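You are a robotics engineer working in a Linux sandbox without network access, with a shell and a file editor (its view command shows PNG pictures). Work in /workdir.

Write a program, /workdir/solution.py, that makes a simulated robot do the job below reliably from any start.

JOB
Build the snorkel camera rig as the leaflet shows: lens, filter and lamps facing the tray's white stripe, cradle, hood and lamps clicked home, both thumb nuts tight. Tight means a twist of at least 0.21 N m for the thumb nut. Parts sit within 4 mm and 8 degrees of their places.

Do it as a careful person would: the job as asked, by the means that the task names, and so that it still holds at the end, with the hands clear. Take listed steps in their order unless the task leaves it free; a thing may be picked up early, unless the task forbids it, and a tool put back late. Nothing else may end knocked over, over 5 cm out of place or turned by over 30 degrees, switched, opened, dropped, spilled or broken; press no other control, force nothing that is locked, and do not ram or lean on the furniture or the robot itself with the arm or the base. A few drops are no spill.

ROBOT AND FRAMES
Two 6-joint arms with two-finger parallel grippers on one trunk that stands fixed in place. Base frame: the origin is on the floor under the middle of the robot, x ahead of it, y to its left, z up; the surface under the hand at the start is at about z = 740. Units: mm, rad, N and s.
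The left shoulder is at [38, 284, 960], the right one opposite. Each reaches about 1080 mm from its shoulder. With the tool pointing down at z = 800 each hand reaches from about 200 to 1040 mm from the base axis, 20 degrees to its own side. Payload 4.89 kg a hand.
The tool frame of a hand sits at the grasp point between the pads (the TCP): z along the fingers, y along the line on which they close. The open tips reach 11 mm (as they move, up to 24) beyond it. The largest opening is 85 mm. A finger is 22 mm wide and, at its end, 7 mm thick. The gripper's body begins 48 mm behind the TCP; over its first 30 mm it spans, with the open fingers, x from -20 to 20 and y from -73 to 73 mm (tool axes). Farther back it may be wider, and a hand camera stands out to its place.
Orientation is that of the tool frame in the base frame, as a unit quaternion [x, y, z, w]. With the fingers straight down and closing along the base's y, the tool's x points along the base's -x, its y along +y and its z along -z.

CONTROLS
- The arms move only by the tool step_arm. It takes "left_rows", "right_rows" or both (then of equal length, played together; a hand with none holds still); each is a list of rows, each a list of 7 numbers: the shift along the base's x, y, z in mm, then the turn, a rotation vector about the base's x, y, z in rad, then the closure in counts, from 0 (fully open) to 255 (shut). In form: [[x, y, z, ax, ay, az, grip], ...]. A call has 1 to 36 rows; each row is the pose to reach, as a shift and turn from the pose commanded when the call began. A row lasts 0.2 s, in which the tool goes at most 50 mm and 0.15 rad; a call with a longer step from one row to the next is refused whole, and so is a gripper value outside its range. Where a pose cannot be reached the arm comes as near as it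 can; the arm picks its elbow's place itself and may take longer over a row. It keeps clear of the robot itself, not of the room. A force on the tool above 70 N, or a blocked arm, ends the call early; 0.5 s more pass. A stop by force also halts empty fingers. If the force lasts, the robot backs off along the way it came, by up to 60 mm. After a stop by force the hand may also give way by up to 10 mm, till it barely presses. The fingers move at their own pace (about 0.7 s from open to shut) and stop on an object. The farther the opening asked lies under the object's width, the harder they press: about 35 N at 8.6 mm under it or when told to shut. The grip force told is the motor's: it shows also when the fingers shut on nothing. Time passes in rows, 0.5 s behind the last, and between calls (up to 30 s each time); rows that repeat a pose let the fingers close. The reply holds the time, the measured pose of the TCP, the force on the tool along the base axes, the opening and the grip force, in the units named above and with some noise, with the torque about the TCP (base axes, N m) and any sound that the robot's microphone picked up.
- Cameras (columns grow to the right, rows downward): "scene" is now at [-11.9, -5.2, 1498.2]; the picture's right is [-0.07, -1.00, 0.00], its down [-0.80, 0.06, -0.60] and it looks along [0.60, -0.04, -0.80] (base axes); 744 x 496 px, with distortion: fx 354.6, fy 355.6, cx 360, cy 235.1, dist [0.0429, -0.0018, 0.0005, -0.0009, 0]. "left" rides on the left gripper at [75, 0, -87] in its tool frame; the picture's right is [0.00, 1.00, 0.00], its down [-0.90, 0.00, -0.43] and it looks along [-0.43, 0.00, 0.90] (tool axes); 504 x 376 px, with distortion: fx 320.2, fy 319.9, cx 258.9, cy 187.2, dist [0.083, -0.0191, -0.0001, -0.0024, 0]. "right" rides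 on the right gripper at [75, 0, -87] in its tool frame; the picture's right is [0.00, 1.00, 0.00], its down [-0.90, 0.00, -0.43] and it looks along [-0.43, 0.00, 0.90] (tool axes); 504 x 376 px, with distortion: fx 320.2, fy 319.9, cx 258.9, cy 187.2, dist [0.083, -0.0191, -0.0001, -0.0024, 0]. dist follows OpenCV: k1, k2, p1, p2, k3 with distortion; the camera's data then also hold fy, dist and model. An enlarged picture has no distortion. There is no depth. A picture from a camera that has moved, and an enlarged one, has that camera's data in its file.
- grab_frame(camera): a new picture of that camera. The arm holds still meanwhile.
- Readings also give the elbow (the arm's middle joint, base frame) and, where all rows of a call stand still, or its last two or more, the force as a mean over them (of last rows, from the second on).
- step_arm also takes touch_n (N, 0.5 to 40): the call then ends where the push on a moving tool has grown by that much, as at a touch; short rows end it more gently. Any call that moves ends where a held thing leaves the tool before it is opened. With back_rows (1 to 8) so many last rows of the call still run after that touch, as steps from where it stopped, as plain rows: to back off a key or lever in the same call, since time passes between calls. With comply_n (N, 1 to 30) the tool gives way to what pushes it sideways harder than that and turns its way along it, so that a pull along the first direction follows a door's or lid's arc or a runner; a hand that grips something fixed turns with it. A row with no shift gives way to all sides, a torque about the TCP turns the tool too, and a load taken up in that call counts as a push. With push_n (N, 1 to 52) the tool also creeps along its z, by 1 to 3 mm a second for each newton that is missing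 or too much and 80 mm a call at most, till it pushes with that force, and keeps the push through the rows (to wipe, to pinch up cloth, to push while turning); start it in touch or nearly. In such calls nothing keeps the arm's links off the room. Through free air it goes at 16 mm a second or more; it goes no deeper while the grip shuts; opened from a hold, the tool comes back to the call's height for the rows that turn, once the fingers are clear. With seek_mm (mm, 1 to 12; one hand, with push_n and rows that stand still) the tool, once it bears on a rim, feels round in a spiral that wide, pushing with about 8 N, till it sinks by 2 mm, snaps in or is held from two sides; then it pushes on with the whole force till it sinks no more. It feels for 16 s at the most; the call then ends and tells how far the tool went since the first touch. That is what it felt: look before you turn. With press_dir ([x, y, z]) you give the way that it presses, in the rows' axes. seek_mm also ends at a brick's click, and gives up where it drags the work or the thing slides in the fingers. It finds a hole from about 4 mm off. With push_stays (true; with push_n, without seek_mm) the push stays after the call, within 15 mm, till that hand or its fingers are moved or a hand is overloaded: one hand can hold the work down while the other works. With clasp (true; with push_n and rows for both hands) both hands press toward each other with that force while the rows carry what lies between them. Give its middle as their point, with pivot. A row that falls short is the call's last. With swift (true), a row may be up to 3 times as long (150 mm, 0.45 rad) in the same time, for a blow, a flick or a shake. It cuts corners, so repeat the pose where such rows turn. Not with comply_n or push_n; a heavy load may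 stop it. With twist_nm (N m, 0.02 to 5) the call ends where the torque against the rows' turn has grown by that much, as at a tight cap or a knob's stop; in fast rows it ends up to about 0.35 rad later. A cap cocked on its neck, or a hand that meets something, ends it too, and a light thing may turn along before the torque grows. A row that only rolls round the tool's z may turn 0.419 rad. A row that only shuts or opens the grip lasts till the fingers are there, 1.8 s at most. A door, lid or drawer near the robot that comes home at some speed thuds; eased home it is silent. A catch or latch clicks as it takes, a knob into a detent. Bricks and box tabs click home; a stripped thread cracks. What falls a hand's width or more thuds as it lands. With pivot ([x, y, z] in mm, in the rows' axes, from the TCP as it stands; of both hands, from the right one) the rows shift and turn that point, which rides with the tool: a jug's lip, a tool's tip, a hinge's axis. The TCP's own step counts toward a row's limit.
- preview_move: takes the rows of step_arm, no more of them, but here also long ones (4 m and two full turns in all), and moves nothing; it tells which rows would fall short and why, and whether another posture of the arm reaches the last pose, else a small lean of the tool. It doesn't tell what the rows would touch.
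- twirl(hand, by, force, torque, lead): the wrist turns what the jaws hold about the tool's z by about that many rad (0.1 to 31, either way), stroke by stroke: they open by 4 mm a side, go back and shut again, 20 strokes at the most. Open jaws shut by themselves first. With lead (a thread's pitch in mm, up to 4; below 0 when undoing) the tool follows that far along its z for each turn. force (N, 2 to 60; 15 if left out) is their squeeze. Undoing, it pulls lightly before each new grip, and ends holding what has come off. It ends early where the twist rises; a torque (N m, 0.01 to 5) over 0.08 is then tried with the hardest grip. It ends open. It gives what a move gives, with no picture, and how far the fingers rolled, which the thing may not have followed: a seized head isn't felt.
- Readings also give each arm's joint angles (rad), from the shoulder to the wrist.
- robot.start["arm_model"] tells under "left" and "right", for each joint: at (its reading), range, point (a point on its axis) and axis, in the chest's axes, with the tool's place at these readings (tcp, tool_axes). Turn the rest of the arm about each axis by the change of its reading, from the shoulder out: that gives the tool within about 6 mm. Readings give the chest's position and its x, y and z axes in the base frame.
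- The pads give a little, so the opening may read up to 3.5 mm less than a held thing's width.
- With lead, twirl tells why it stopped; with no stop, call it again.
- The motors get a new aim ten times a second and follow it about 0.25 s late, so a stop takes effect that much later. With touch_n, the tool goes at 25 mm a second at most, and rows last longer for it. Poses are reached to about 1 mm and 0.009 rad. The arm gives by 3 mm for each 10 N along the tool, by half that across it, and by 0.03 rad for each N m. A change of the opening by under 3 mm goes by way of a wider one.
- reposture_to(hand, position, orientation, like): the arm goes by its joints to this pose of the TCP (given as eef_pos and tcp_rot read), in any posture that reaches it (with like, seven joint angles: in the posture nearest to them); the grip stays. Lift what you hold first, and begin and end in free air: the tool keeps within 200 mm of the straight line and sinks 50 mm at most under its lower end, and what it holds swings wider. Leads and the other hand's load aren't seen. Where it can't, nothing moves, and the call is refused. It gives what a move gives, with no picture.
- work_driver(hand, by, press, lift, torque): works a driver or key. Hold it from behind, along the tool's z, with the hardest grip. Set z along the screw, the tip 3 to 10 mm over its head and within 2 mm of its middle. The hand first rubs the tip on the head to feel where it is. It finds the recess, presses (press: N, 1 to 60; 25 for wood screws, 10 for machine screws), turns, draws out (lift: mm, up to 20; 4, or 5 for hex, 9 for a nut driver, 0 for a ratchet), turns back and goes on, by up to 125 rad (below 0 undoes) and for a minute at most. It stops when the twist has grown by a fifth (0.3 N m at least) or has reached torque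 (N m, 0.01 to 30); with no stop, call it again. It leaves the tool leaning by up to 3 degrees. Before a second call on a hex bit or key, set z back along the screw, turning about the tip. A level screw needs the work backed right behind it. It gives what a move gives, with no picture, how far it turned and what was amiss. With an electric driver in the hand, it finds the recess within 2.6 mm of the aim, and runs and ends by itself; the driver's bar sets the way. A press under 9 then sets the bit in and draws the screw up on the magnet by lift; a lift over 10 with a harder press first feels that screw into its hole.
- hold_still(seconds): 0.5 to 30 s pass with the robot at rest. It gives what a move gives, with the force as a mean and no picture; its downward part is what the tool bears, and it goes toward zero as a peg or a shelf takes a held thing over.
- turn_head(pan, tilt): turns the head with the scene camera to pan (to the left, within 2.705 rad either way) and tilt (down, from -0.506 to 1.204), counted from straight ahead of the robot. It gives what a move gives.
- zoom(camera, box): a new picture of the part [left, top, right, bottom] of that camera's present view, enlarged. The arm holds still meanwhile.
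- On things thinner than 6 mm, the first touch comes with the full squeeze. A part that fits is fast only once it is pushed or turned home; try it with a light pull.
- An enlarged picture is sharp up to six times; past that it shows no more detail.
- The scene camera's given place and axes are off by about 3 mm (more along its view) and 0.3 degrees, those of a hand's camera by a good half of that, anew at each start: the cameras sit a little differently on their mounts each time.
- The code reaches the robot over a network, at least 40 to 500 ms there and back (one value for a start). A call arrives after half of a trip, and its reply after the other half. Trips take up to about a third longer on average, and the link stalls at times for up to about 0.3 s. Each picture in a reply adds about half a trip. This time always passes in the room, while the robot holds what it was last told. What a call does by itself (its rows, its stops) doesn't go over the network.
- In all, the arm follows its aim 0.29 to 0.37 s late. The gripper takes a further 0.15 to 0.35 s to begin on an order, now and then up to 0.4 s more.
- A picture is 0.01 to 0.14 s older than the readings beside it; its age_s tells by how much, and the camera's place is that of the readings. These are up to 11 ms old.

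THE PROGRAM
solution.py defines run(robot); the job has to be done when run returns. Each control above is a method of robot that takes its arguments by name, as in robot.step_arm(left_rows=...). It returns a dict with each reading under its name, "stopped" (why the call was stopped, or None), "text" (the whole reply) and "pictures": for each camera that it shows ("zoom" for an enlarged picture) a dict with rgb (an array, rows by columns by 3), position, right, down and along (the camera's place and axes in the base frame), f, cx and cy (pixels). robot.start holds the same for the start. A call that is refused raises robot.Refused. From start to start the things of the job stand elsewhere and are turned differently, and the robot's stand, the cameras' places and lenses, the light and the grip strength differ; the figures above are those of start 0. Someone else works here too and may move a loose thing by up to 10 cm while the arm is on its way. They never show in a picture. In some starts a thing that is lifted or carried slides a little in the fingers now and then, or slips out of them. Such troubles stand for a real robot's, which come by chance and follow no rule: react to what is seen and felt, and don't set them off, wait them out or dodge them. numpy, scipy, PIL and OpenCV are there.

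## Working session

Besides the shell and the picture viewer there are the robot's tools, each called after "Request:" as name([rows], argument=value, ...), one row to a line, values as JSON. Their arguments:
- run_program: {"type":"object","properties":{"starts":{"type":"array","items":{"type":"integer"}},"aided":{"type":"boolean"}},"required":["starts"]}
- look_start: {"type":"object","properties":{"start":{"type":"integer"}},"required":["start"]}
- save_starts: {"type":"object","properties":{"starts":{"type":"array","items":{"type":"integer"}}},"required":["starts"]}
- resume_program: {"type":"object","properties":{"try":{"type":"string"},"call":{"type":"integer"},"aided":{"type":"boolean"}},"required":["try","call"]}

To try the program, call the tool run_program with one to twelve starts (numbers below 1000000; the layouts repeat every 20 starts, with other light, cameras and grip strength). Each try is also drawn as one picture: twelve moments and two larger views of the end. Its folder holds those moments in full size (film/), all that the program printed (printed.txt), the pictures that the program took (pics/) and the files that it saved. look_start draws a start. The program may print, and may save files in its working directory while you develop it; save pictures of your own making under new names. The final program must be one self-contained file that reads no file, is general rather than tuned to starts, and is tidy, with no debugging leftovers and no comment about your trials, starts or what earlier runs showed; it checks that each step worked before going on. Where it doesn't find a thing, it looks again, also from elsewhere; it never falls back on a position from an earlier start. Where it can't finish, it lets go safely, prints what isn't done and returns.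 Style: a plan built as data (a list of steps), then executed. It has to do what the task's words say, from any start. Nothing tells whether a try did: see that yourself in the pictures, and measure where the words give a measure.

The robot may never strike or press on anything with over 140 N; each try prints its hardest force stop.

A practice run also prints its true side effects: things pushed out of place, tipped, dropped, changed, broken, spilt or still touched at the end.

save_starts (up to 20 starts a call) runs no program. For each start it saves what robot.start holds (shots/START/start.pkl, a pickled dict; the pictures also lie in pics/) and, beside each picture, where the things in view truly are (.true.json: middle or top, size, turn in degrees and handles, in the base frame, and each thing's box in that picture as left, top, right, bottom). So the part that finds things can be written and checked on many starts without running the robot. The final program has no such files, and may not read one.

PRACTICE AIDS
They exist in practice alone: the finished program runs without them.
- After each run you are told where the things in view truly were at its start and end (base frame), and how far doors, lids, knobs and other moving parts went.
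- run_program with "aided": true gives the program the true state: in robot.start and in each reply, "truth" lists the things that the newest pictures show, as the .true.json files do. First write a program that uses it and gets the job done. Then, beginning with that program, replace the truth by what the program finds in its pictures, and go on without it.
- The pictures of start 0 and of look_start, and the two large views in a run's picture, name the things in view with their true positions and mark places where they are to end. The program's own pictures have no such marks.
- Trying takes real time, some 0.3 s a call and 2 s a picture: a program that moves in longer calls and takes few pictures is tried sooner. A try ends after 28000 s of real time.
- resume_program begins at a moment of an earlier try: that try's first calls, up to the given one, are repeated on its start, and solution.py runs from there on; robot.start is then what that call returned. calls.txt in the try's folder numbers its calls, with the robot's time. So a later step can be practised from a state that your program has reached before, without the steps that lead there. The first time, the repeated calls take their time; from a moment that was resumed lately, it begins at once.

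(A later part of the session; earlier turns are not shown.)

View /workdir/runs/023_start0/film.png

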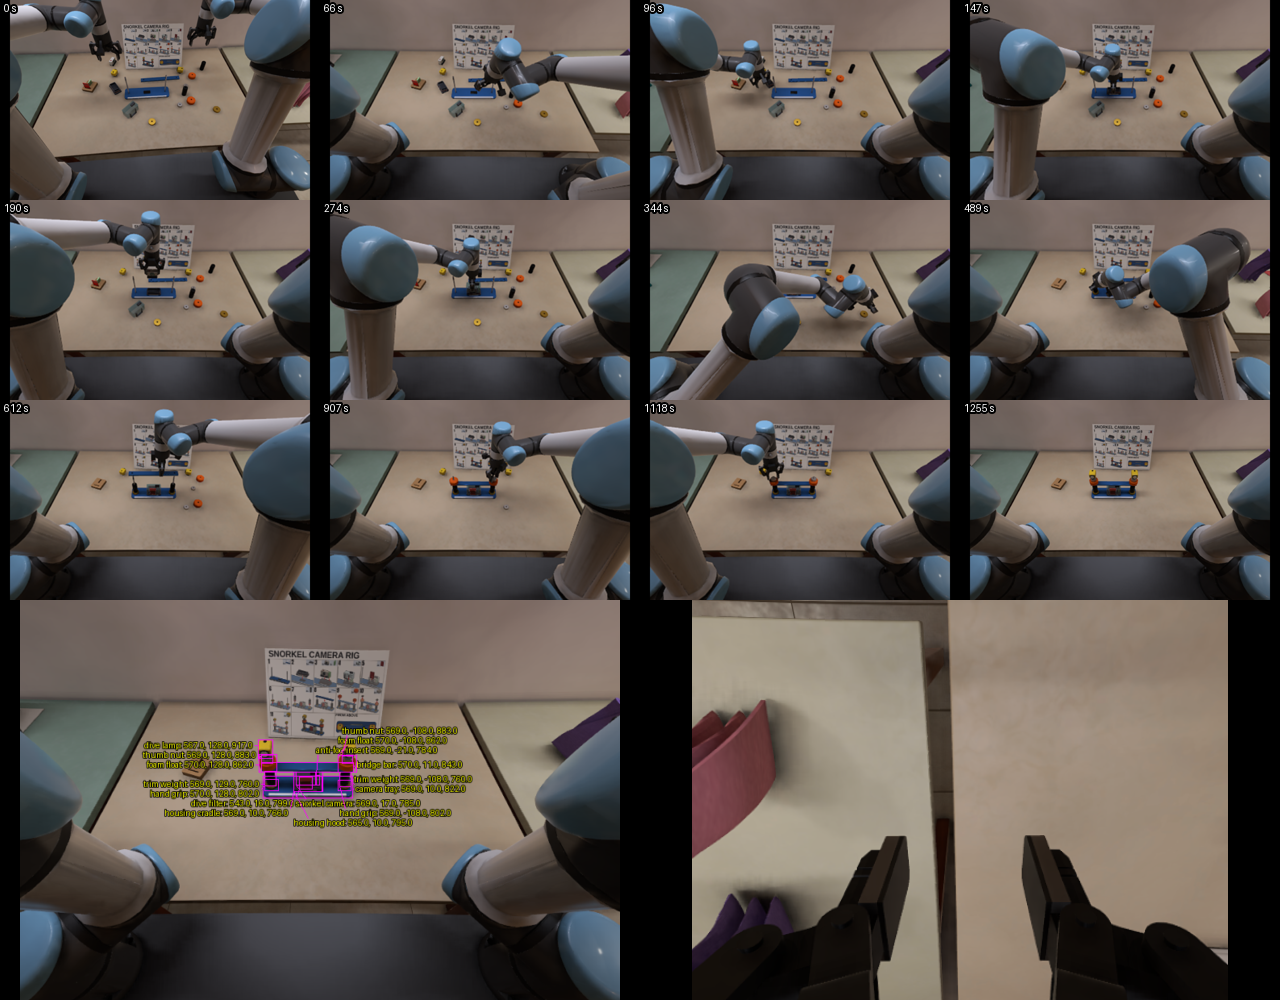

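```bash
cd /workdir; cut -c1-210 runs/023_start0/log.txt | sed -n 1,330p
```

```text
> survey [94MB cpu 1]
  1 3s l n12 [400.9, 599.0, 1082.2] F [0.0, 0.0, -0.0] w 85.0    
  2 6s r n11 [401.9, -599.5, 1079.0] F [-2.0, -1.0, 0.0] w 85.4    
    [('leaflet', [909.0, -55.0, 740.0, -90.0]), ('tray', [573.0, 9.0, 740.0, -90.0]), ('bar', [696.0, -90.0, 740.0, 92.0]), ('stand', [654.0, 392.0, 740.0, -107.0]), ('hood', [442.0, 110.0, 740.0, -45.0]), ('cr
> calibrate [500MB cpu 26]
  8 39s l n18 [592.7, 30.4, 957.2] F [0.0, 0.0, -1.0] w 85.0    
> locate left tray [500MB cpu 27]
  9 look locate bias [0.3, -0.5, -0.1]
     settle ['tray'] d [0.02, 0.0, 0.0] [0.0, 0.0, -0.0] share 0.78 s 1.0
    at [569.9, 7.4, 740.0, -89.8]
  10 44s l n15 [449.6, 68.7, 965.5] F [0.0, -1.0, -0.0] w 85.0    
> locate left tray [500MB cpu 28]
  11 look locate bias [0.0, -0.4, -0.3]
     settle ['tray'] d [0.1, 0.09, 0.0] [0.0, 0.0, -0.0] share 0.65 s 1.0
    at [571.6, 12.2, 740.0, -90.2]
  12 49s l n16 [566.6, -15.3, 958.1] F [1.0, 0.0, 0.0] w 85.0    
> locate left tray [500MB cpu 29]
  13 look locate bias [0.4, -0.5, 0.0]
     settle ['tray'] d [-0.38, -0.0, 0.0] [0.0, 0.0, 0.0] share 0.80 s 1.0
    at [566.8, 12.5, 740.0, -90.0]
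  14 look judge bias [0.4, -0.5, -0.2]
  15 57s l n16 [400.3, 600.3, 1080.9] F [0.0, 0.0, 0.0] w 85.0    
  16 61s r n16 [558.6, 41.3, 959.9] F [0.0, 1.0, -0.0] w 85.4    
> locate right tray [500MB cpu 32]
  17 look locate bias [-0.3, -0.0, 1.0]
     settle ['tray'] d [0.05, 0.0, 0.0] [0.0, 0.0, 0.0] share 0.82 s 1.0
    at [568.4, 9.3, 740.0, -89.7]
  18 66s r n15 [450.7, -57.2, 963.4] F [-0.0, 1.0, 0.0] w 85.4    
> locate right tray [500MB cpu 33]
  19 look locate bias [-0.8, 0.3, 1.0]
     settle ['tray'] d [-0.06, -0.1, 0.0] [0.0, 0.0, -0.0] share 0.69 s 1.0
    at [570.2, 10.5, 740.0, -89.6]
  20 71s r n15 [591.9, -9.3, 958.0] F [1.0, -0.0, 0.0] w 85.4    
> locate right tray [500MB cpu 34]
  21 look locate bias [-0.7, 0.2, 0.9]
     settle ['tray'] d [-0.02, 0.04, 0.0] [0.0, 0.0, 0.0] share 0.78 s 1.0
    at [567.8, 11.4, 740.0, -89.8]
  22 look judge bias [-0.7, 0.1, 1.0]
    [[-0.53, -0.08, 0.67, -2.69, -1.29, 1.37, 0.0015, 0.0008, -0.0004], [0.53, 0.08, -0.67, 0.98, -0.56, -0.89, 0.0012, -0.0017, 0.0032]] [568.5, 9.94, 740.34]
> study cradle [500MB cpu 36]
  23 79s r n19 [399.5, -599.9, 1079.2] F [-0.0, 0.0, 0.0] w 85.4    
  24 82s l n11 [592.6, 274.3, 857.8] F [-1.0, 0.0, 0.0] w 85.0    
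> locate left cradle [500MB cpu 36]
  25 look locate bias [0.4, -0.2, -0.3]
     settle ['cradle'] d [-0.0, 0.02, 0.0] [0.0, 0.0, 0.002] share 0.65 s 1.0
    at [620.8, 223.2, 740.3, -148.3]
> pick cradle [500MB cpu 39] left tilt 0 effort 1.6
  26 89s l n13 [620.1, 222.9, 859.2] F [0.0, 0.0, 1.0] w 56.5    
> locate left cradle [500MB cpu 39]
  27 look locate bias [0.0, -0.6, -0.0]
     settle ['cradle'] d [0.01, 0.01, 0.0] [0.0, 0.0, -0.001] share 0.72 s 1.0
    at [620.8, 222.5, 740.3, -148.4]
  28 91s l n2 [620.9, 223.0, 859.4] F [0.0, -1.0, 1.0] w 56.5    
  29 96s l n9 [620.8, 222.2, 783.2] F [0.0, 2.0, 3.0] w 56.5  {'touch_n': 7} TOUCH 
### cradle: the fingers met something on their way down to the cradle
> recover [500MB cpu 40]
  30 97s l n4 [621.0, 223.9, 843.8] F [-0.0, -0.0, 0.0] w 56.5    
  31 98s r n2 [399.7, -599.7, 1079.2] F [0.0, 0.0, -0.0] w 85.4    
> survey [500MB cpu 40]
  32 102s l n13 [400.3, 601.1, 1078.9] F [0.0, 0.0, 0.0] w 56.5    
    [('leaflet', [904.0, -53.0, 740.0, -90.0]), ('tray', [568.0, 10.0, 740.0, -90.0]), ('bar', [691.0, -88.0, 740.0, 92.0]), ('stand', [649.0, 393.0, 740.0, -107.0]), ('hood', [437.0, 112.0, 740.0, -45.0]), ('c
> measure_tray left [500MB cpu 45]
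  38 114s l n15 [519.3, 9.2, 965.6] F [0.0, 0.0, -0.0] w 56.5    
  39 look measure_tray bias [0.6, -0.3, -0.4]
     settle ['tray'] d [-0.11, -0.0, 0.0] [0.0, 0.0, 0.002] share 0.75 s 3.0
> study cradle [500MB cpu 46]
  40 117s l n9 [633.0, 237.1, 938.6] F [0.0, -0.0, 1.0] w 56.5    
  41 118s l n3 [632.8, 236.5, 860.9] F [0.0, -0.0, 1.0] w 56.5    
> locate left cradle [500MB cpu 46]
  42 look locate bias [0.1, -0.4, -0.4]
     settle ['cradle'] d [0.01, 0.0, 0.0] [0.0, 0.0, 0.002] share 0.60 s 1.0
    at [665.1, 188.3, 740.3, -145.0]
> pick cradle [500MB cpu 48] left tilt 0 effort 1.8
  43 124s l n13 [665.5, 188.2, 859.6] F [0.0, -1.0, 0.0] w 56.5    
> locate left cradle [500MB cpu 48]
  44 look locate bias [0.1, -0.7, -0.4]
     settle ['cradle'] d [-0.01, 0.02, 0.0] [0.0, 0.0, -0.0] share 0.66 s 1.0
    at [665.4, 187.5, 740.3, -145.1]
  45 126s l n2 [665.4, 188.3, 858.3] F [0.0, 0.0, 0.0] w 56.5    
  46 130s l n9 [664.0, 187.9, 774.2] F [0.0, -1.0, -0.0] w 56.5  {'touch_n': 7}  
  47 132s l n1 [666.5, 188.0, 774.3] F [0.0, 0.0, -0.0] w 56.5    
  48 134s l n1 [666.7, 187.8, 774.7] F [0.0, 0.0, 2.0] w 40.0    
  49 136s l n5 [667.4, 188.9, 859.0] F [1.0, 0.0, -1.0] w 40.0 cradle@[-177.78, 98.14, 84.3]   
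> seat left cradle [500MB cpu 49]
  50 137s l n3 [667.3, 188.9, 939.0] F [0.0, -0.0, -1.0] w 40.0 cradle@[-177.78, 98.04, 164.3]   
  51 140s l n8 [570.0, 11.5, 940.3] F [-0.0, -1.0, -0.0] w 40.0 cradle@[-0.19, 1.08, 165.6]   
  52 141s l n3 [567.4, 11.3, 860.2] F [-0.0, -1.0, -1.0] w 40.0 cradle@[-0.09, -1.32, 85.5]   
> measure_hold left [500MB cpu 49]
  53 look measure_hold bias [0.3, -0.3, -0.1]
     settle ['cradle'] d [-0.77, 0.75, -0.08] [-0.004, 0.004, 0.003] share 0.74 s 5
     settle ['cradle'] d [-1.9, 1.37, -0.25] [0.004, 0.002, -0.02] share 0.51 s 5
     settle ['cradle'] d [-2.02, -0.43, -0.6] [0.004, 0.013, 0.088] share 0.42 s 5
     settle ['cradle'] d [-0.54, 0.53, -0.05] [-0.004, 0.002, 0.002] share 0.74 s 0.4
> aim left [500MB cpu 49]
  54 look aim bias [0.3, -0.3, -0.1]
     settle ['tray'] d [-0.02, 0.46, 0.69] [0.0, 0.0, 0.0] share 0.83 s 0.6
  55 144s l n2 [569.2, 9.8, 859.8] F [0.0, 0.0, -1.0] w 40.0 cradle@[0.8, 0.39, 85.65]   
  56 147s l n13 [568.5, 11.0, 799.8] F [-0.0, -0.0, -1.0] w 40.0 cradle@[-0.06, -0.26, 25.65] {'touch_n': 5}  
  57 148s l n1 [569.3, 11.0, 796.7] F [-0.0, 0.0, -1.0] w 40.0 cradle@[-0.11, 0.49, 22.55] {'touch_n': 5}  
  58 150s l n6 [569.3, 10.6, 788.8] F [0.0, -1.0, -8.0] w 40.0 cradle@[0.1, 0.69, 14.65] {'touch_n': 5} TOUCH {'heard': 'snap'}
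  59 152s l n1 [569.6, 10.6, 788.5] F [0.0, 0.0, -0.0] w 47.9    
  60 154s l n4 [568.8, 10.7, 851.1] F [1.0, 0.0, 0.0] w 47.9    
> measure_tray left [500MB cpu 49]
  61 155s l n4 [567.8, 61.0, 964.6] F [0.0, -1.0, 0.0] w 47.9    
  62 look measure_tray bias [-0.1, -0.0, -0.1]
     settle ['tray'] d [-0.66, 1.05, 0.0] [0.0, 0.0, 0.002] share 0.84 s 3.0
> is_seated cradle [500MB cpu 50]
     settle ['cradle'] d [-0.33, -0.3, 0.44] [0.0, 0.0, 0.004] share 0.65 s 1
### done: cradle
> study camera [500MB cpu 50]
  63 161s l n18 [795.7, 98.6, 982.5] F [0.0, 1.0, -1.0] w 47.9    
  64 162s l n4 [833.4, 106.6, 987.3] F [-0.0, 0.0, -0.0] w 47.9    
> locate left camera [500MB cpu 50]
  65 look locate bias [0.2, -0.2, 0.0]
     settle ['camera'] d [0.0, -0.03, 0.0] [0.0, 0.0, -0.003] share 0.71 s 1.0
    at [881.0, 264.1, 740.3, -17.9]
> pick camera [500MB cpu 53] left tilt 0 effort 2.4
  66 170s l n18 [872.1, 230.0, 949.5] F [0.0, 0.0, 0.0] w 74.8    
  67 172s l n6 [881.7, 264.4, 940.6] F [-1.0, -0.0, -0.0] w 74.8    
  68 174s l n3 [882.1, 265.6, 862.4] F [-1.0, 0.0, -0.0] w 74.8    
> locate left camera [500MB cpu 53]
  69 look locate bias [0.2, -0.4, 0.5]
     settle ['camera'] d [0.0, 0.03, 0.0] [0.0, 0.0, 0.0] share 0.76 s 1.0
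    at [881.4, 263.9, 740.3, -17.8]
  70 176s l n2 [881.4, 264.5, 864.7] F [0.0, 0.0, -1.0] w 74.8    
  71 180s l n9 [880.8, 263.7, 779.9] F [-0.0, -1.0, -0.0] w 74.8  {'touch_n': 7}  
  72 181s l n1 [880.5, 263.5, 779.1] F [1.0, -0.0, 0.0] w 74.8    
  73 183s l n1 [880.7, 263.5, 779.5] F [-0.0, -0.0, -0.0] w 58.8    
  74 185s l n5 [882.9, 263.6, 863.6] F [1.0, 0.0, -1.0] w 58.8 camera@[-252.86, 313.88, 84.1]   
> seat left camera [500MB cpu 53]
  75 187s l n3 [881.2, 263.5, 940.4] F [-0.0, 1.0, -0.0] w 58.8 camera@[-252.76, 312.18, 160.9]   
  76 190s l n10 [569.5, 18.0, 941.3] F [1.0, 0.0, -1.0] w 58.8 camera@[-6.87, 0.74, 161.8]   
  77 191s l n3 [568.1, 17.7, 862.7] F [0.0, -0.0, -2.0] w 58.8 camera@[-6.66, -0.66, 83.2]   
> measure_hold left [500MB cpu 54]
  78 look measure_hold bias [0.4, -0.6, 0.1]
     settle ['camera'] d [-0.99, 0.44, 0.3] [0.001, -0.003, 0.023] share 0.79 s 5
     settle ['camera'] d [-1.0, 0.16, 0.22] [0.0, -0.001, 0.006] share 0.78 s 0.4
> aim left [500MB cpu 54]
  79 look aim bias [0.4, -0.6, 0.2]
     settle ['tray'] d [0.72, -0.07, 0.59] [0.0, 0.0, -0.0] share 0.67 s 0.6
  80 194s l n2 [569.5, 17.4, 862.3] F [-1.0, -0.0, -1.0] w 58.8 camera@[-6.0, 0.43, 83.89]   
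  81 196s l n8 [569.2, 16.6, 824.0] F [-1.0, -1.0, -1.0] w 58.8 camera@[-5.19, 0.12, 45.59] {'touch_n': 5}  
  82 197s l n1 [568.7, 16.6, 819.5] F [-0.0, 0.0, -1.0] w 58.8 camera@[-5.2, -0.38, 41.09] {'touch_n': 5}  
  83 200s l n9 [569.7, 16.8, 803.9] F [1.0, 0.0, 0.0] w 58.8 camera@[-5.4, 0.31, 25.48] {'touch_n': 5} TOUCH 
  84 202s l n1 [569.7, 16.8, 803.9] F [0.0, 0.0, 0.0] w 66.3    
  85 203s l n3 [569.5, 17.0, 842.6] F [0.0, -1.0, -0.0] w 66.3    
> measure_tray left [500MB cpu 54]
  86 205s l n4 [616.9, 12.8, 963.9] F [-0.0, 0.0, 0.0] w 66.3    
  87 look measure_tray bias [0.3, -0.4, 0.1]
     settle ['tray'] d [0.72, 0.17, 0.0] [0.0, 0.0, -0.0] share 0.81 s 3.0
> is_seated camera [500MB cpu 55]
     settle ['camera'] d [-0.16, -0.55, 0.78] [0.0, 0.0, -0.0] share 0.70 s 1
### done: camera
> pick insert [500MB cpu 56] left tilt 0 effort 3.0
  88 209s l n11 [665.9, 386.5, 872.5] F [-0.0, -2.0, 1.0] w 37.6    
> locate left stand [500MB cpu 56]
  89 look locate bias [0.2, -0.7, 0.1]
     settle [] d [-0.01, -0.13, 0.0] [0.0, 0.0, -0.002] share 0.63 s 1.0
    at [647.0, 391.3, 740.3, -107.1]
     settle ['insert'] d [0.04, 0.17, 0.0] [-0.005, 0.004, -0.001] share 0.72 s 1
  90 212s l n2 [661.7, 383.0, 871.7] F [0.0, 0.0, -0.0] w 37.6    
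  91 216s l n8 [661.8, 383.2, 793.0] F [-0.0, -1.0, -1.0] w 37.6  {'touch_n': 7}  
  92 217s l n1 [662.0, 384.1, 793.1] F [-0.0, 0.0, -1.0] w 37.6    
  93 219s l n1 [662.0, 384.2, 793.1] F [-0.0, -1.0, 0.0] w 30.6    
  94 220s l n5 [661.9, 384.2, 873.0] F [-0.0, 1.0, -0.0] w 30.6 insert@[-376.42, 93.24, 85.9]   
> seat left insert [500MB cpu 57]
  95 222s l n3 [661.8, 385.0, 939.6] F [-1.0, -1.0, 0.0] w 30.6 insert@[-377.22, 93.14, 152.5]   
  96 225s l n11 [568.5, -28.2, 938.9] F [-0.0, 1.0, -0.0] w 30.6 insert@[35.91, -1.64, 151.79]   
  97 227s l n3 [571.5, -22.0, 872.7] F [-0.0, 1.0, 0.0] w 30.6 insert@[29.58, 1.37, 85.6]   
> measure_hold left [500MB cpu 57]
  98 look measure_hold bias [0.2, -0.5, -0.2]
     settle ['insert'] d [-0.65, 0.31, 0.1] [0.0, -0.001, 0.009] share 0.85 s 5
     settle ['insert'] d [-0.35, 0.05, 0.08] [0.0, -0.001, 0.003] share 0.84 s 0.4
> aim left [500MB cpu 58]
  99 look aim bias [0.1, -0.5, -0.1]
     settle ['tray'] d [-0.42, -0.4, 0.35] [0.0, 0.0, -0.001] share 0.83 s 0.6
  100 229s l n2 [569.7, -24.2, 872.6] F [0.0, -0.0, -0.0] w 30.6 insert@[32.08, -0.35, 85.81]   
  101 232s l n9 [570.3, -23.3, 831.3] F [0.0, 1.0, -0.0] w 30.6 insert@[31.18, 0.25, 44.51] {'touch_n': 5}  
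  102 233s l n2 [569.3, -24.6, 828.3] F [-0.0, 0.0, 0.0] w 30.6 insert@[32.48, -0.73, 41.51] {'touch_n': 5}  
  103 236s l n10 [569.4, -24.0, 811.1] F [-0.0, 0.0, 1.0] w 30.6 insert@[31.88, -0.63, 24.31] {'touch_n': 5} TOUCH 
  104 237s l n1 [569.4, -24.0, 811.2] F [0.0, -0.0, -1.0] w 37.8    
  105 239s l n3 [569.1, -23.0, 847.8] F [0.0, -0.0, -0.0] w 37.8    
> measure_tray left [500MB cpu 58]
  106 240s l n5 [570.2, 59.5, 965.2] F [0.0, -0.0, 0.0] w 37.8    
  107 look measure_tray bias [-0.1, -0.2, 0.1]
     settle ['tray'] d [-0.5, -0.26, 0.0] [0.0, 0.0, 0.001] share 0.84 s 3.0
> is_seated insert [500MB cpu 58]
     settle ['insert'] d [0.13, -0.28, 0.0] [0.0, 0.0, -0.001] share 0.80 s 1
### done: insert
> study hood [500MB cpu 58]
  108 246s l n19 [393.4, 69.1, 877.5] F [-0.0, 0.0, 0.0] w 37.7    
> locate left hood [500MB cpu 58]
  109 look locate bias [0.3, -0.3, -0.2]
     settle ['hood'] d [0.09, -0.15, 0.0] [0.0, 0.0, -0.003] share 0.52 s 1.0
    at [437.4, 110.5, 740.3, -44.3]
> pick hood [500MB cpu 60] left tilt 0 effort 1.4
  110 252s l n13 [433.7, 116.3, 873.0] F [0.0, 0.0, 0.0] w 64.4    
> locate left hood [500MB cpu 60]
  111 look locate bias [0.3, -0.4, 0.1]
     settle ['hood'] d [-0.06, -0.01, 0.0] [0.0, 0.0, 0.0] share 0.65 s 1.0
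    at [437.6, 110.2, 740.3, -44.2]
  112 254s l n2 [433.3, 114.3, 874.3] F [0.0, -0.0, 0.0] w 64.4    
  113 258s l n9 [433.4, 114.9, 789.8] F [0.0, -0.0, 0.0] w 63.5  {'touch_n': 7}  
  114 259s l n1 [433.2, 116.0, 788.9] F [0.0, 0.0, 0.0] w 63.5    
  115 261s l n1 [433.3, 115.9, 788.9] F [-0.0, -1.0, 0.0] w 47.5    
  116 263s l n5 [434.0, 116.5, 874.6] F [0.0, 0.0, -2.0] w 47.5 hood@[-101.18, -130.45, 85.7]   
> seat left hood [500MB cpu 61]
  117 265s l n7 [568.8, 16.3, 871.6] F [-0.0, 0.0, -0.0] w 47.5 hood@[1.86, -1.16, 82.74]   
> measure_hold left [500MB cpu 61]
  118 look measure_hold bias [0.3, -0.4, 0.1]
     settle ['hood'] d [0.48, -0.45, -0.02] [-0.003, 0.003, -0.006] share 0.62 s 5
     settle ['hood'] d [0.16, -0.25, 0.07] [-0.001, 0.001, -0.003] share 0.62 s 0.4
> aim left [500MB cpu 62]
  119 look aim bias [0.2, -0.3, 0.1]
     settle ['tray'] d [-0.61, 0.22, 0.98] [0.0, 0.0, -0.0] share 0.58 s 0.6
  120 268s l n2 [569.8, 20.0, 871.6] F [-0.0, 1.0, -1.0] w 47.5 hood@[-1.97, 0.26, 82.52]   
  121 269s l n2 [570.7, 18.5, 862.5] F [0.0, -0.0, -1.0] w 47.5 hood@[-0.54, 1.16, 73.41] {'touch_n': 5}  
  122 270s l n1 [570.7, 18.6, 859.1] F [-0.0, -0.0, -1.0] w 47.5 hood@[-0.64, 1.16, 70.01] {'touch_n': 5}  
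  123 273s l n9 [570.2, 18.6, 834.6] F [-1.0, 0.0, -0.0] w 47.5 hood@[-0.99, 0.23, 45.46] {'touch_n': 5}  
  124 274s l n1 [570.2, 18.8, 830.3] F [0.0, -0.0, 0.0] w 47.5 hood@[-0.84, 0.72, 41.21] {'touch_n': 5}  
  125 275s l n9 [570.4, 17.9, 826.8] F [0.0, 0.0, 0.0] w 47.5 hood@[0.2, 0.86, 37.73] {'touch_n': 5} TOUCH 
  126 281s l n3 [569.2, 17.6, 813.0] F [-0.0, 1.0, 1.0] w 47.5 hood@[0.5, -0.4, 23.93] {'push_n': 6, 'seek_mm': 2.5} stopped in row 3 (left hand): it sank and bears again, or is held from two sides; the command
  127 282s l n1 [569.2, 17.6, 813.0] F [-1.0, 0.0, -0.0] w 55.8    
  128 284s l n4 [570.2, 17.3, 864.4] F [0.0, 0.0, 0.0] w 55.8    
> measure_tray left [500MB cpu 62]
  129 286s l n4 [568.3, 60.7, 963.8] F [0.0, -0.0, -0.0] w 55.8    
  130 look measure_tray bias [-0.0, -0.2, -0.3]
     settle ['tray'] d [0.04, -0.29, 0.0] [0.0, 0.0, -0.001] share 0.82 s 3.0
> is_seated hood [500MB cpu 62]
     settle ['hood'] d [0.51, -0.07, -0.81] [0.0, 0.0, 0.008] share 0.62 s 1
### done: hood
> pick filter [500MB cpu 64] left tilt 0 effort 2.3
  131 292s l n18 [618.4, 350.1, 906.0] F [-0.0, -1.0, 0.0] w 11.3    
  132 294s l n4 [625.5, 398.4, 896.0] F [0.0, -0.0, 0.0] w 11.3    
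> locate left stand [500MB cpu 64]
  133 look locate bias [0.3, -0.5, -0.2]
     settle [] d [0.0, 0.09, 0.0] [0.0, 0.0, -0.001] share 0.63 s 1.0
    at [647.7, 391.2, 740.3, -107.0]
     settle ['filter'] d [0.14, 0.27, 0.0] [-0.016, 0.003, -0.034] share 0.71 s 1
  134 296s l n2 [627.5, 397.4, 896.2] F [1.0, -0.0, -0.0] w 11.3    
  135 300s l n8 [626.2, 397.3, 814.7] F [-1.0, -1.0, 0.0] w 11.3  {'touch_n': 7}  
  136 301s l n1 [627.4, 397.3, 816.6] F [-0.0, 0.0, -0.0] w 11.3    
  137 303s l n1 [628.1, 397.3, 816.7] F [-0.0, 1.0, 0.0] w 3.6    
  138 305s l n5 [628.1, 397.3, 894.8] F [0.0, 0.0, -1.0] w 3.6 filter@[-386.78, 58.52, 84.09]   
> seat left filter [500MB cpu 65]
  139 307s l n4 [627.9, 395.5, 993.2] F [0.0, 1.0, 1.0] w 3.6 filter@[-384.98, 58.31, 182.49]   
  140 310s l n10 [543.8, 18.6, 987.1] F [-0.0, 1.0, -1.0] w 3.6 filter@[-7.3, -26.01, 176.38]   
  141 311s l n3 [541.4, 17.3, 903.0] F [-0.0, 0.0, 1.0] w 3.6 filter@[-6.6, -28.01, 92.28]   
> measure_hold left [500MB cpu 65]
  142 look measure_hold bias [0.4, -0.4, 0.2]
     settle ['filter'] d [0.26, -0.67, -0.08] [-0.019, 0.007, -0.003] share 0.79 s 5
     settle ['filter'] d [5.69, -3.64, -0.08] [-0.019, 0.007, -0.055] share 0.79 s 5
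     settle ['filter'] d [4.9, 5.37, -0.11] [-0.018, 0.008, 0.095] share 0.79 s 5
     settle ['filter'] d [-0.1, -0.25, -0.12] [-0.009, 0.004, -0.002] share 0.71 s 0.4
> aim left hood [500MB cpu 66]
  143 look aim bias [0.4, -0.4, 0.2]
     settle ['tray'] d [0.01, 0.33, 1.38] [0.0, 0.0, -0.002] share 0.84 s 0.6
     settle ['hood'] d [0.63, 0.1, 0.0] [0.0, 0.0, 0.005] share 0.60 s 0.7
  144 314s l n2 [543.9, 16.7, 903.1] F [0.0, -0.0, 0.0] w 3.6 filter@[-5.9, -25.89, 92.61]   
  145 315s l n3 [543.9, 17.2, 889.5] F [-1.0, 0.0, 0.0] w 3.6 filter@[-6.5, -25.99, 79.01] {'touch_n': 5}  
  146 316s l n2 [543.9, 17.2, 885.8] F [0.0, 0.0, 0.0] w 3.6 filter@[-6.4, -25.89, 75.31] {'touch_n': 5}  
  147 318s l n4 [544.4, 16.5, 878.3] F [-1.0, 0.0, -0.0] w 3.6 filter@[-6.3, -25.59, 67.81] {'touch_n': 5}  
  148 321s l n13 [543.6, 16.8, 841.2] F [-1.0, 0.0, 1.0] w 3.6 filter@[-6.1, -25.69, 30.71] {'touch_n': 5} TOUCH 
  149 323s l n1 [543.6, 16.8, 841.3] F [-0.0, -0.0, 0.0] w 11.0    
  150 324s l n3 [544.4, 18.0, 870.0] F [-0.0, 1.0, 1.0] w 11.0    
> measure_tray left [500MB cpu 66]
  151 326s l n4 [569.9, -36.6, 965.9] F [-1.0, 0.0, 0.0] w 11.0    
  152 look measure_tray bias [0.3, -0.5, 0.1]
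     settle ['tray'] d [0.56, -0.1, 0.0] [0.0, 0.0, -0.001] share 0.83 s 3.0
> is_seated filter [500MB cpu 66]
     settle ['filter'] d [-0.59, 0.33, 0.47] [0.0, 0.0, -0.006] share 0.59 s 1
### done: filter
> pick weight [500MB cpu 75] left tilt -39 effort 2.3
  153 340s l n18 [438.4, -337.4, 871.2] F [-0.0, 0.0, -0.0] w 57.8    
  154 342s l n5 [414.0, -402.0, 850.5] F [0.0, 0.0, -1.0] w 57.8    
> locate left weight [500MB cpu 76]
  155 look locate bias [0.4, -0.6, -0.4]
     settle ['weight'] d [0.0, -0.0, 0.0] [0.0, 0.0, -0.0] share 0.81 s 1.0
    at [415.9, -406.8, 740.3, -75.1]
  156 344s l n2 [414.1, -399.7, 850.5] F [-0.0, -0.0, -0.0] w 57.8    
  157 349s l n9 [413.6, -399.4, 765.4] F [0.0, -1.0, 0.0] w 57.8  {'touch_n': 7}  
  158 350s l n1 [414.5, -400.5, 765.3] F [-0.0, 0.0, 0.0] w 57.8    
  159 352s l n1 [414.3, -400.4, 765.4] F [1.0, 0.0, 0.0] w 41.8    
  160 354s l n5 [415.4, -399.8, 849.2] F [-0.0, 0.0, -1.0] w 41.8 weight@[415.89, -152.74, 83.8]   
> seat left weight [500MB cpu 76]
  161 358s l n14 [562.2, 124.6, 946.9] F [0.0, 0.0, -1.0] w 41.8 weight@[-115.91, -1.01, 181.5]   
> measure_hold left [500MB cpu 77]
  162 look measure_hold bias [0.5, -0.4, -0.1]
     settle ['weight'] d [-0.96, -0.19, -0.08] [-0.002, 0.003, 0.001] share 0.84 s 5
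     settle ['weight'] d [-2.75, 0.69, -0.08] [-0.003, 0.003, -0.049] share 0.84 s 5
     settle ['weight'] d [14.17, -7.93, -0.06] [-0.002, 0.003, -0.077] share 0.84 s 5
     settle ['weight'] d [-0.57, -0.42, -0.04] [-0.001, 0.002, -0.001] share 0.83 s 0.4
> aim left [500MB cpu 78]
  163 look aim bias [0.5, -0.5, -0.1]
     settle ['tray'] d [-0.09, 0.14, 0.11] [0.0, 0.0, -0.0] share 0.82 s 0.6
  164 361s l n2 [563.3, 127.7, 947.4] F [0.0, -0.0, -1.0] w 41.8 weight@[-118.88, 0.15, 182.65]   
  165 362s l n3 [563.5, 127.4, 936.1] F [0.0, -0.0, -2.0] w 41.8 weight@[-118.63, 0.35, 171.35] {'touch_n': 5}  
  166 363s l n1 [563.6, 127.6, 932.4] F [-0.0, -0.0, -1.0] w 41.8 weight@[-118.57, 0.48, 167.64] {'touch_n': 5}  
  167 366s l n8 [564.0, 127.5, 907.5] F [1.0, -0.0, -1.0] w 41.8 weight@[-118.68, 0.85, 142.75] {'touch_n': 5}  
  168 367s l n2 [563.3, 127.3, 903.9] F [1.0, 1.0, -2.0] w 41.8 weight@[-118.53, 0.15, 139.15] {'touch_n': 5}  
  169 374s l n31 [563.5, 127.4, 779.4] F [1.0, -1.0, 0.0] w 41.8 weight@[-118.51, 0.2, 14.61] {'touch_n': 5} TOUCH 
  170 375s l n1 [563.4, 128.7, 779.5] F [-0.0, 0.0, 0.0] w 50.6    
  171 377s l n5 [563.6, 127.3, 868.0] F [1.0, 0.0, -0.0] w 50.6    
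> measure_tray left [500MB cpu 78]
  172 379s l n3 [564.7, 127.7, 939.2] F [0.0, 0.0, -1.0] w 50.6    
  173 381s l n6 [520.8, -3.5, 963.9] F [-0.0, 1.0, -0.0] w 50.6    
  174 look measure_tray bias [0.4, -0.4, -0.2]
     settle ['tray'] d [-0.23, -0.17, 0.0] [0.0, 0.0, 0.001] share 0.70 s 3.0
> is_seated weight [500MB cpu 78]
     settle ['weight'] d [-0.1, 0.7, 0.7] [0.0, 0.0, -0.001] share 0.77 s 1
> pick weight [500MB cpu 83] right tilt -39 effort 2.4
  175 390s l n15 [398.6, 599.6, 1080.8] F [0.0, 0.0, -0.0] w 50.6    
  176 392s r n3 [471.4, -637.7, 1079.0] F [-0.0, -1.0, 0.0] w 58.5    
  177 397s r n17 [406.9, 46.0, 940.0] F [-0.0, -0.0, 1.0] w 58.5    
  178 398s r n4 [359.7, -15.9, 850.3] F [0.0, 0.0, -0.0] w 58.5    
> locate right weight [500MB cpu 84]
  179 look locate bias [-0.3, 0.4, 1.3]
     settle ['weight'] d [0.02, 0.01, 0.0] [0.0, 0.0, 0.001] share 0.75 s 1.0
    at [359.1, -11.2, 740.3, 120.4]
  180 400s r n2 [362.8, -16.8, 850.5] F [1.0, -1.0, -0.0] w 58.5    
  181 405s r n9 [363.8, -17.4, 767.7] F [0.0, 0.0, -0.0] w 58.1  {'touch_n': 7}  
  182 406s r n1 [362.8, -17.4, 766.0] F [-1.0, -0.0, 0.0] w 58.2    
  183 408s r n1 [362.8, -17.4, 766.0] F [0.0, -0.0, -0.0] w 42.2    
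  184 410s r n5 [361.0, -16.6, 849.4] F [0.0, 0.0, -2.0] w 42.2 weight@[20.01, -211.47, 83.4]   
> seat right weight [500MB cpu 85]
  185 412s r n4 [361.9, -16.8, 941.8] F [-1.0, 0.0, -2.0] w 42.2 weight@[20.21, -210.57, 175.8]   
  186 416s r n16 [563.0, -108.3, 947.5] F [0.0, -1.0, -2.0] w 42.2 weight@[118.1, 0.79, 181.51]   
> measure_hold right [500MB cpu 85]
  187 look measure_hold bias [-0.3, 0.0, 0.7]
     settle ['weight'] d [-0.82, 0.37, -0.03] [0.001, -0.001, 0.002] share 0.84 s 5
```

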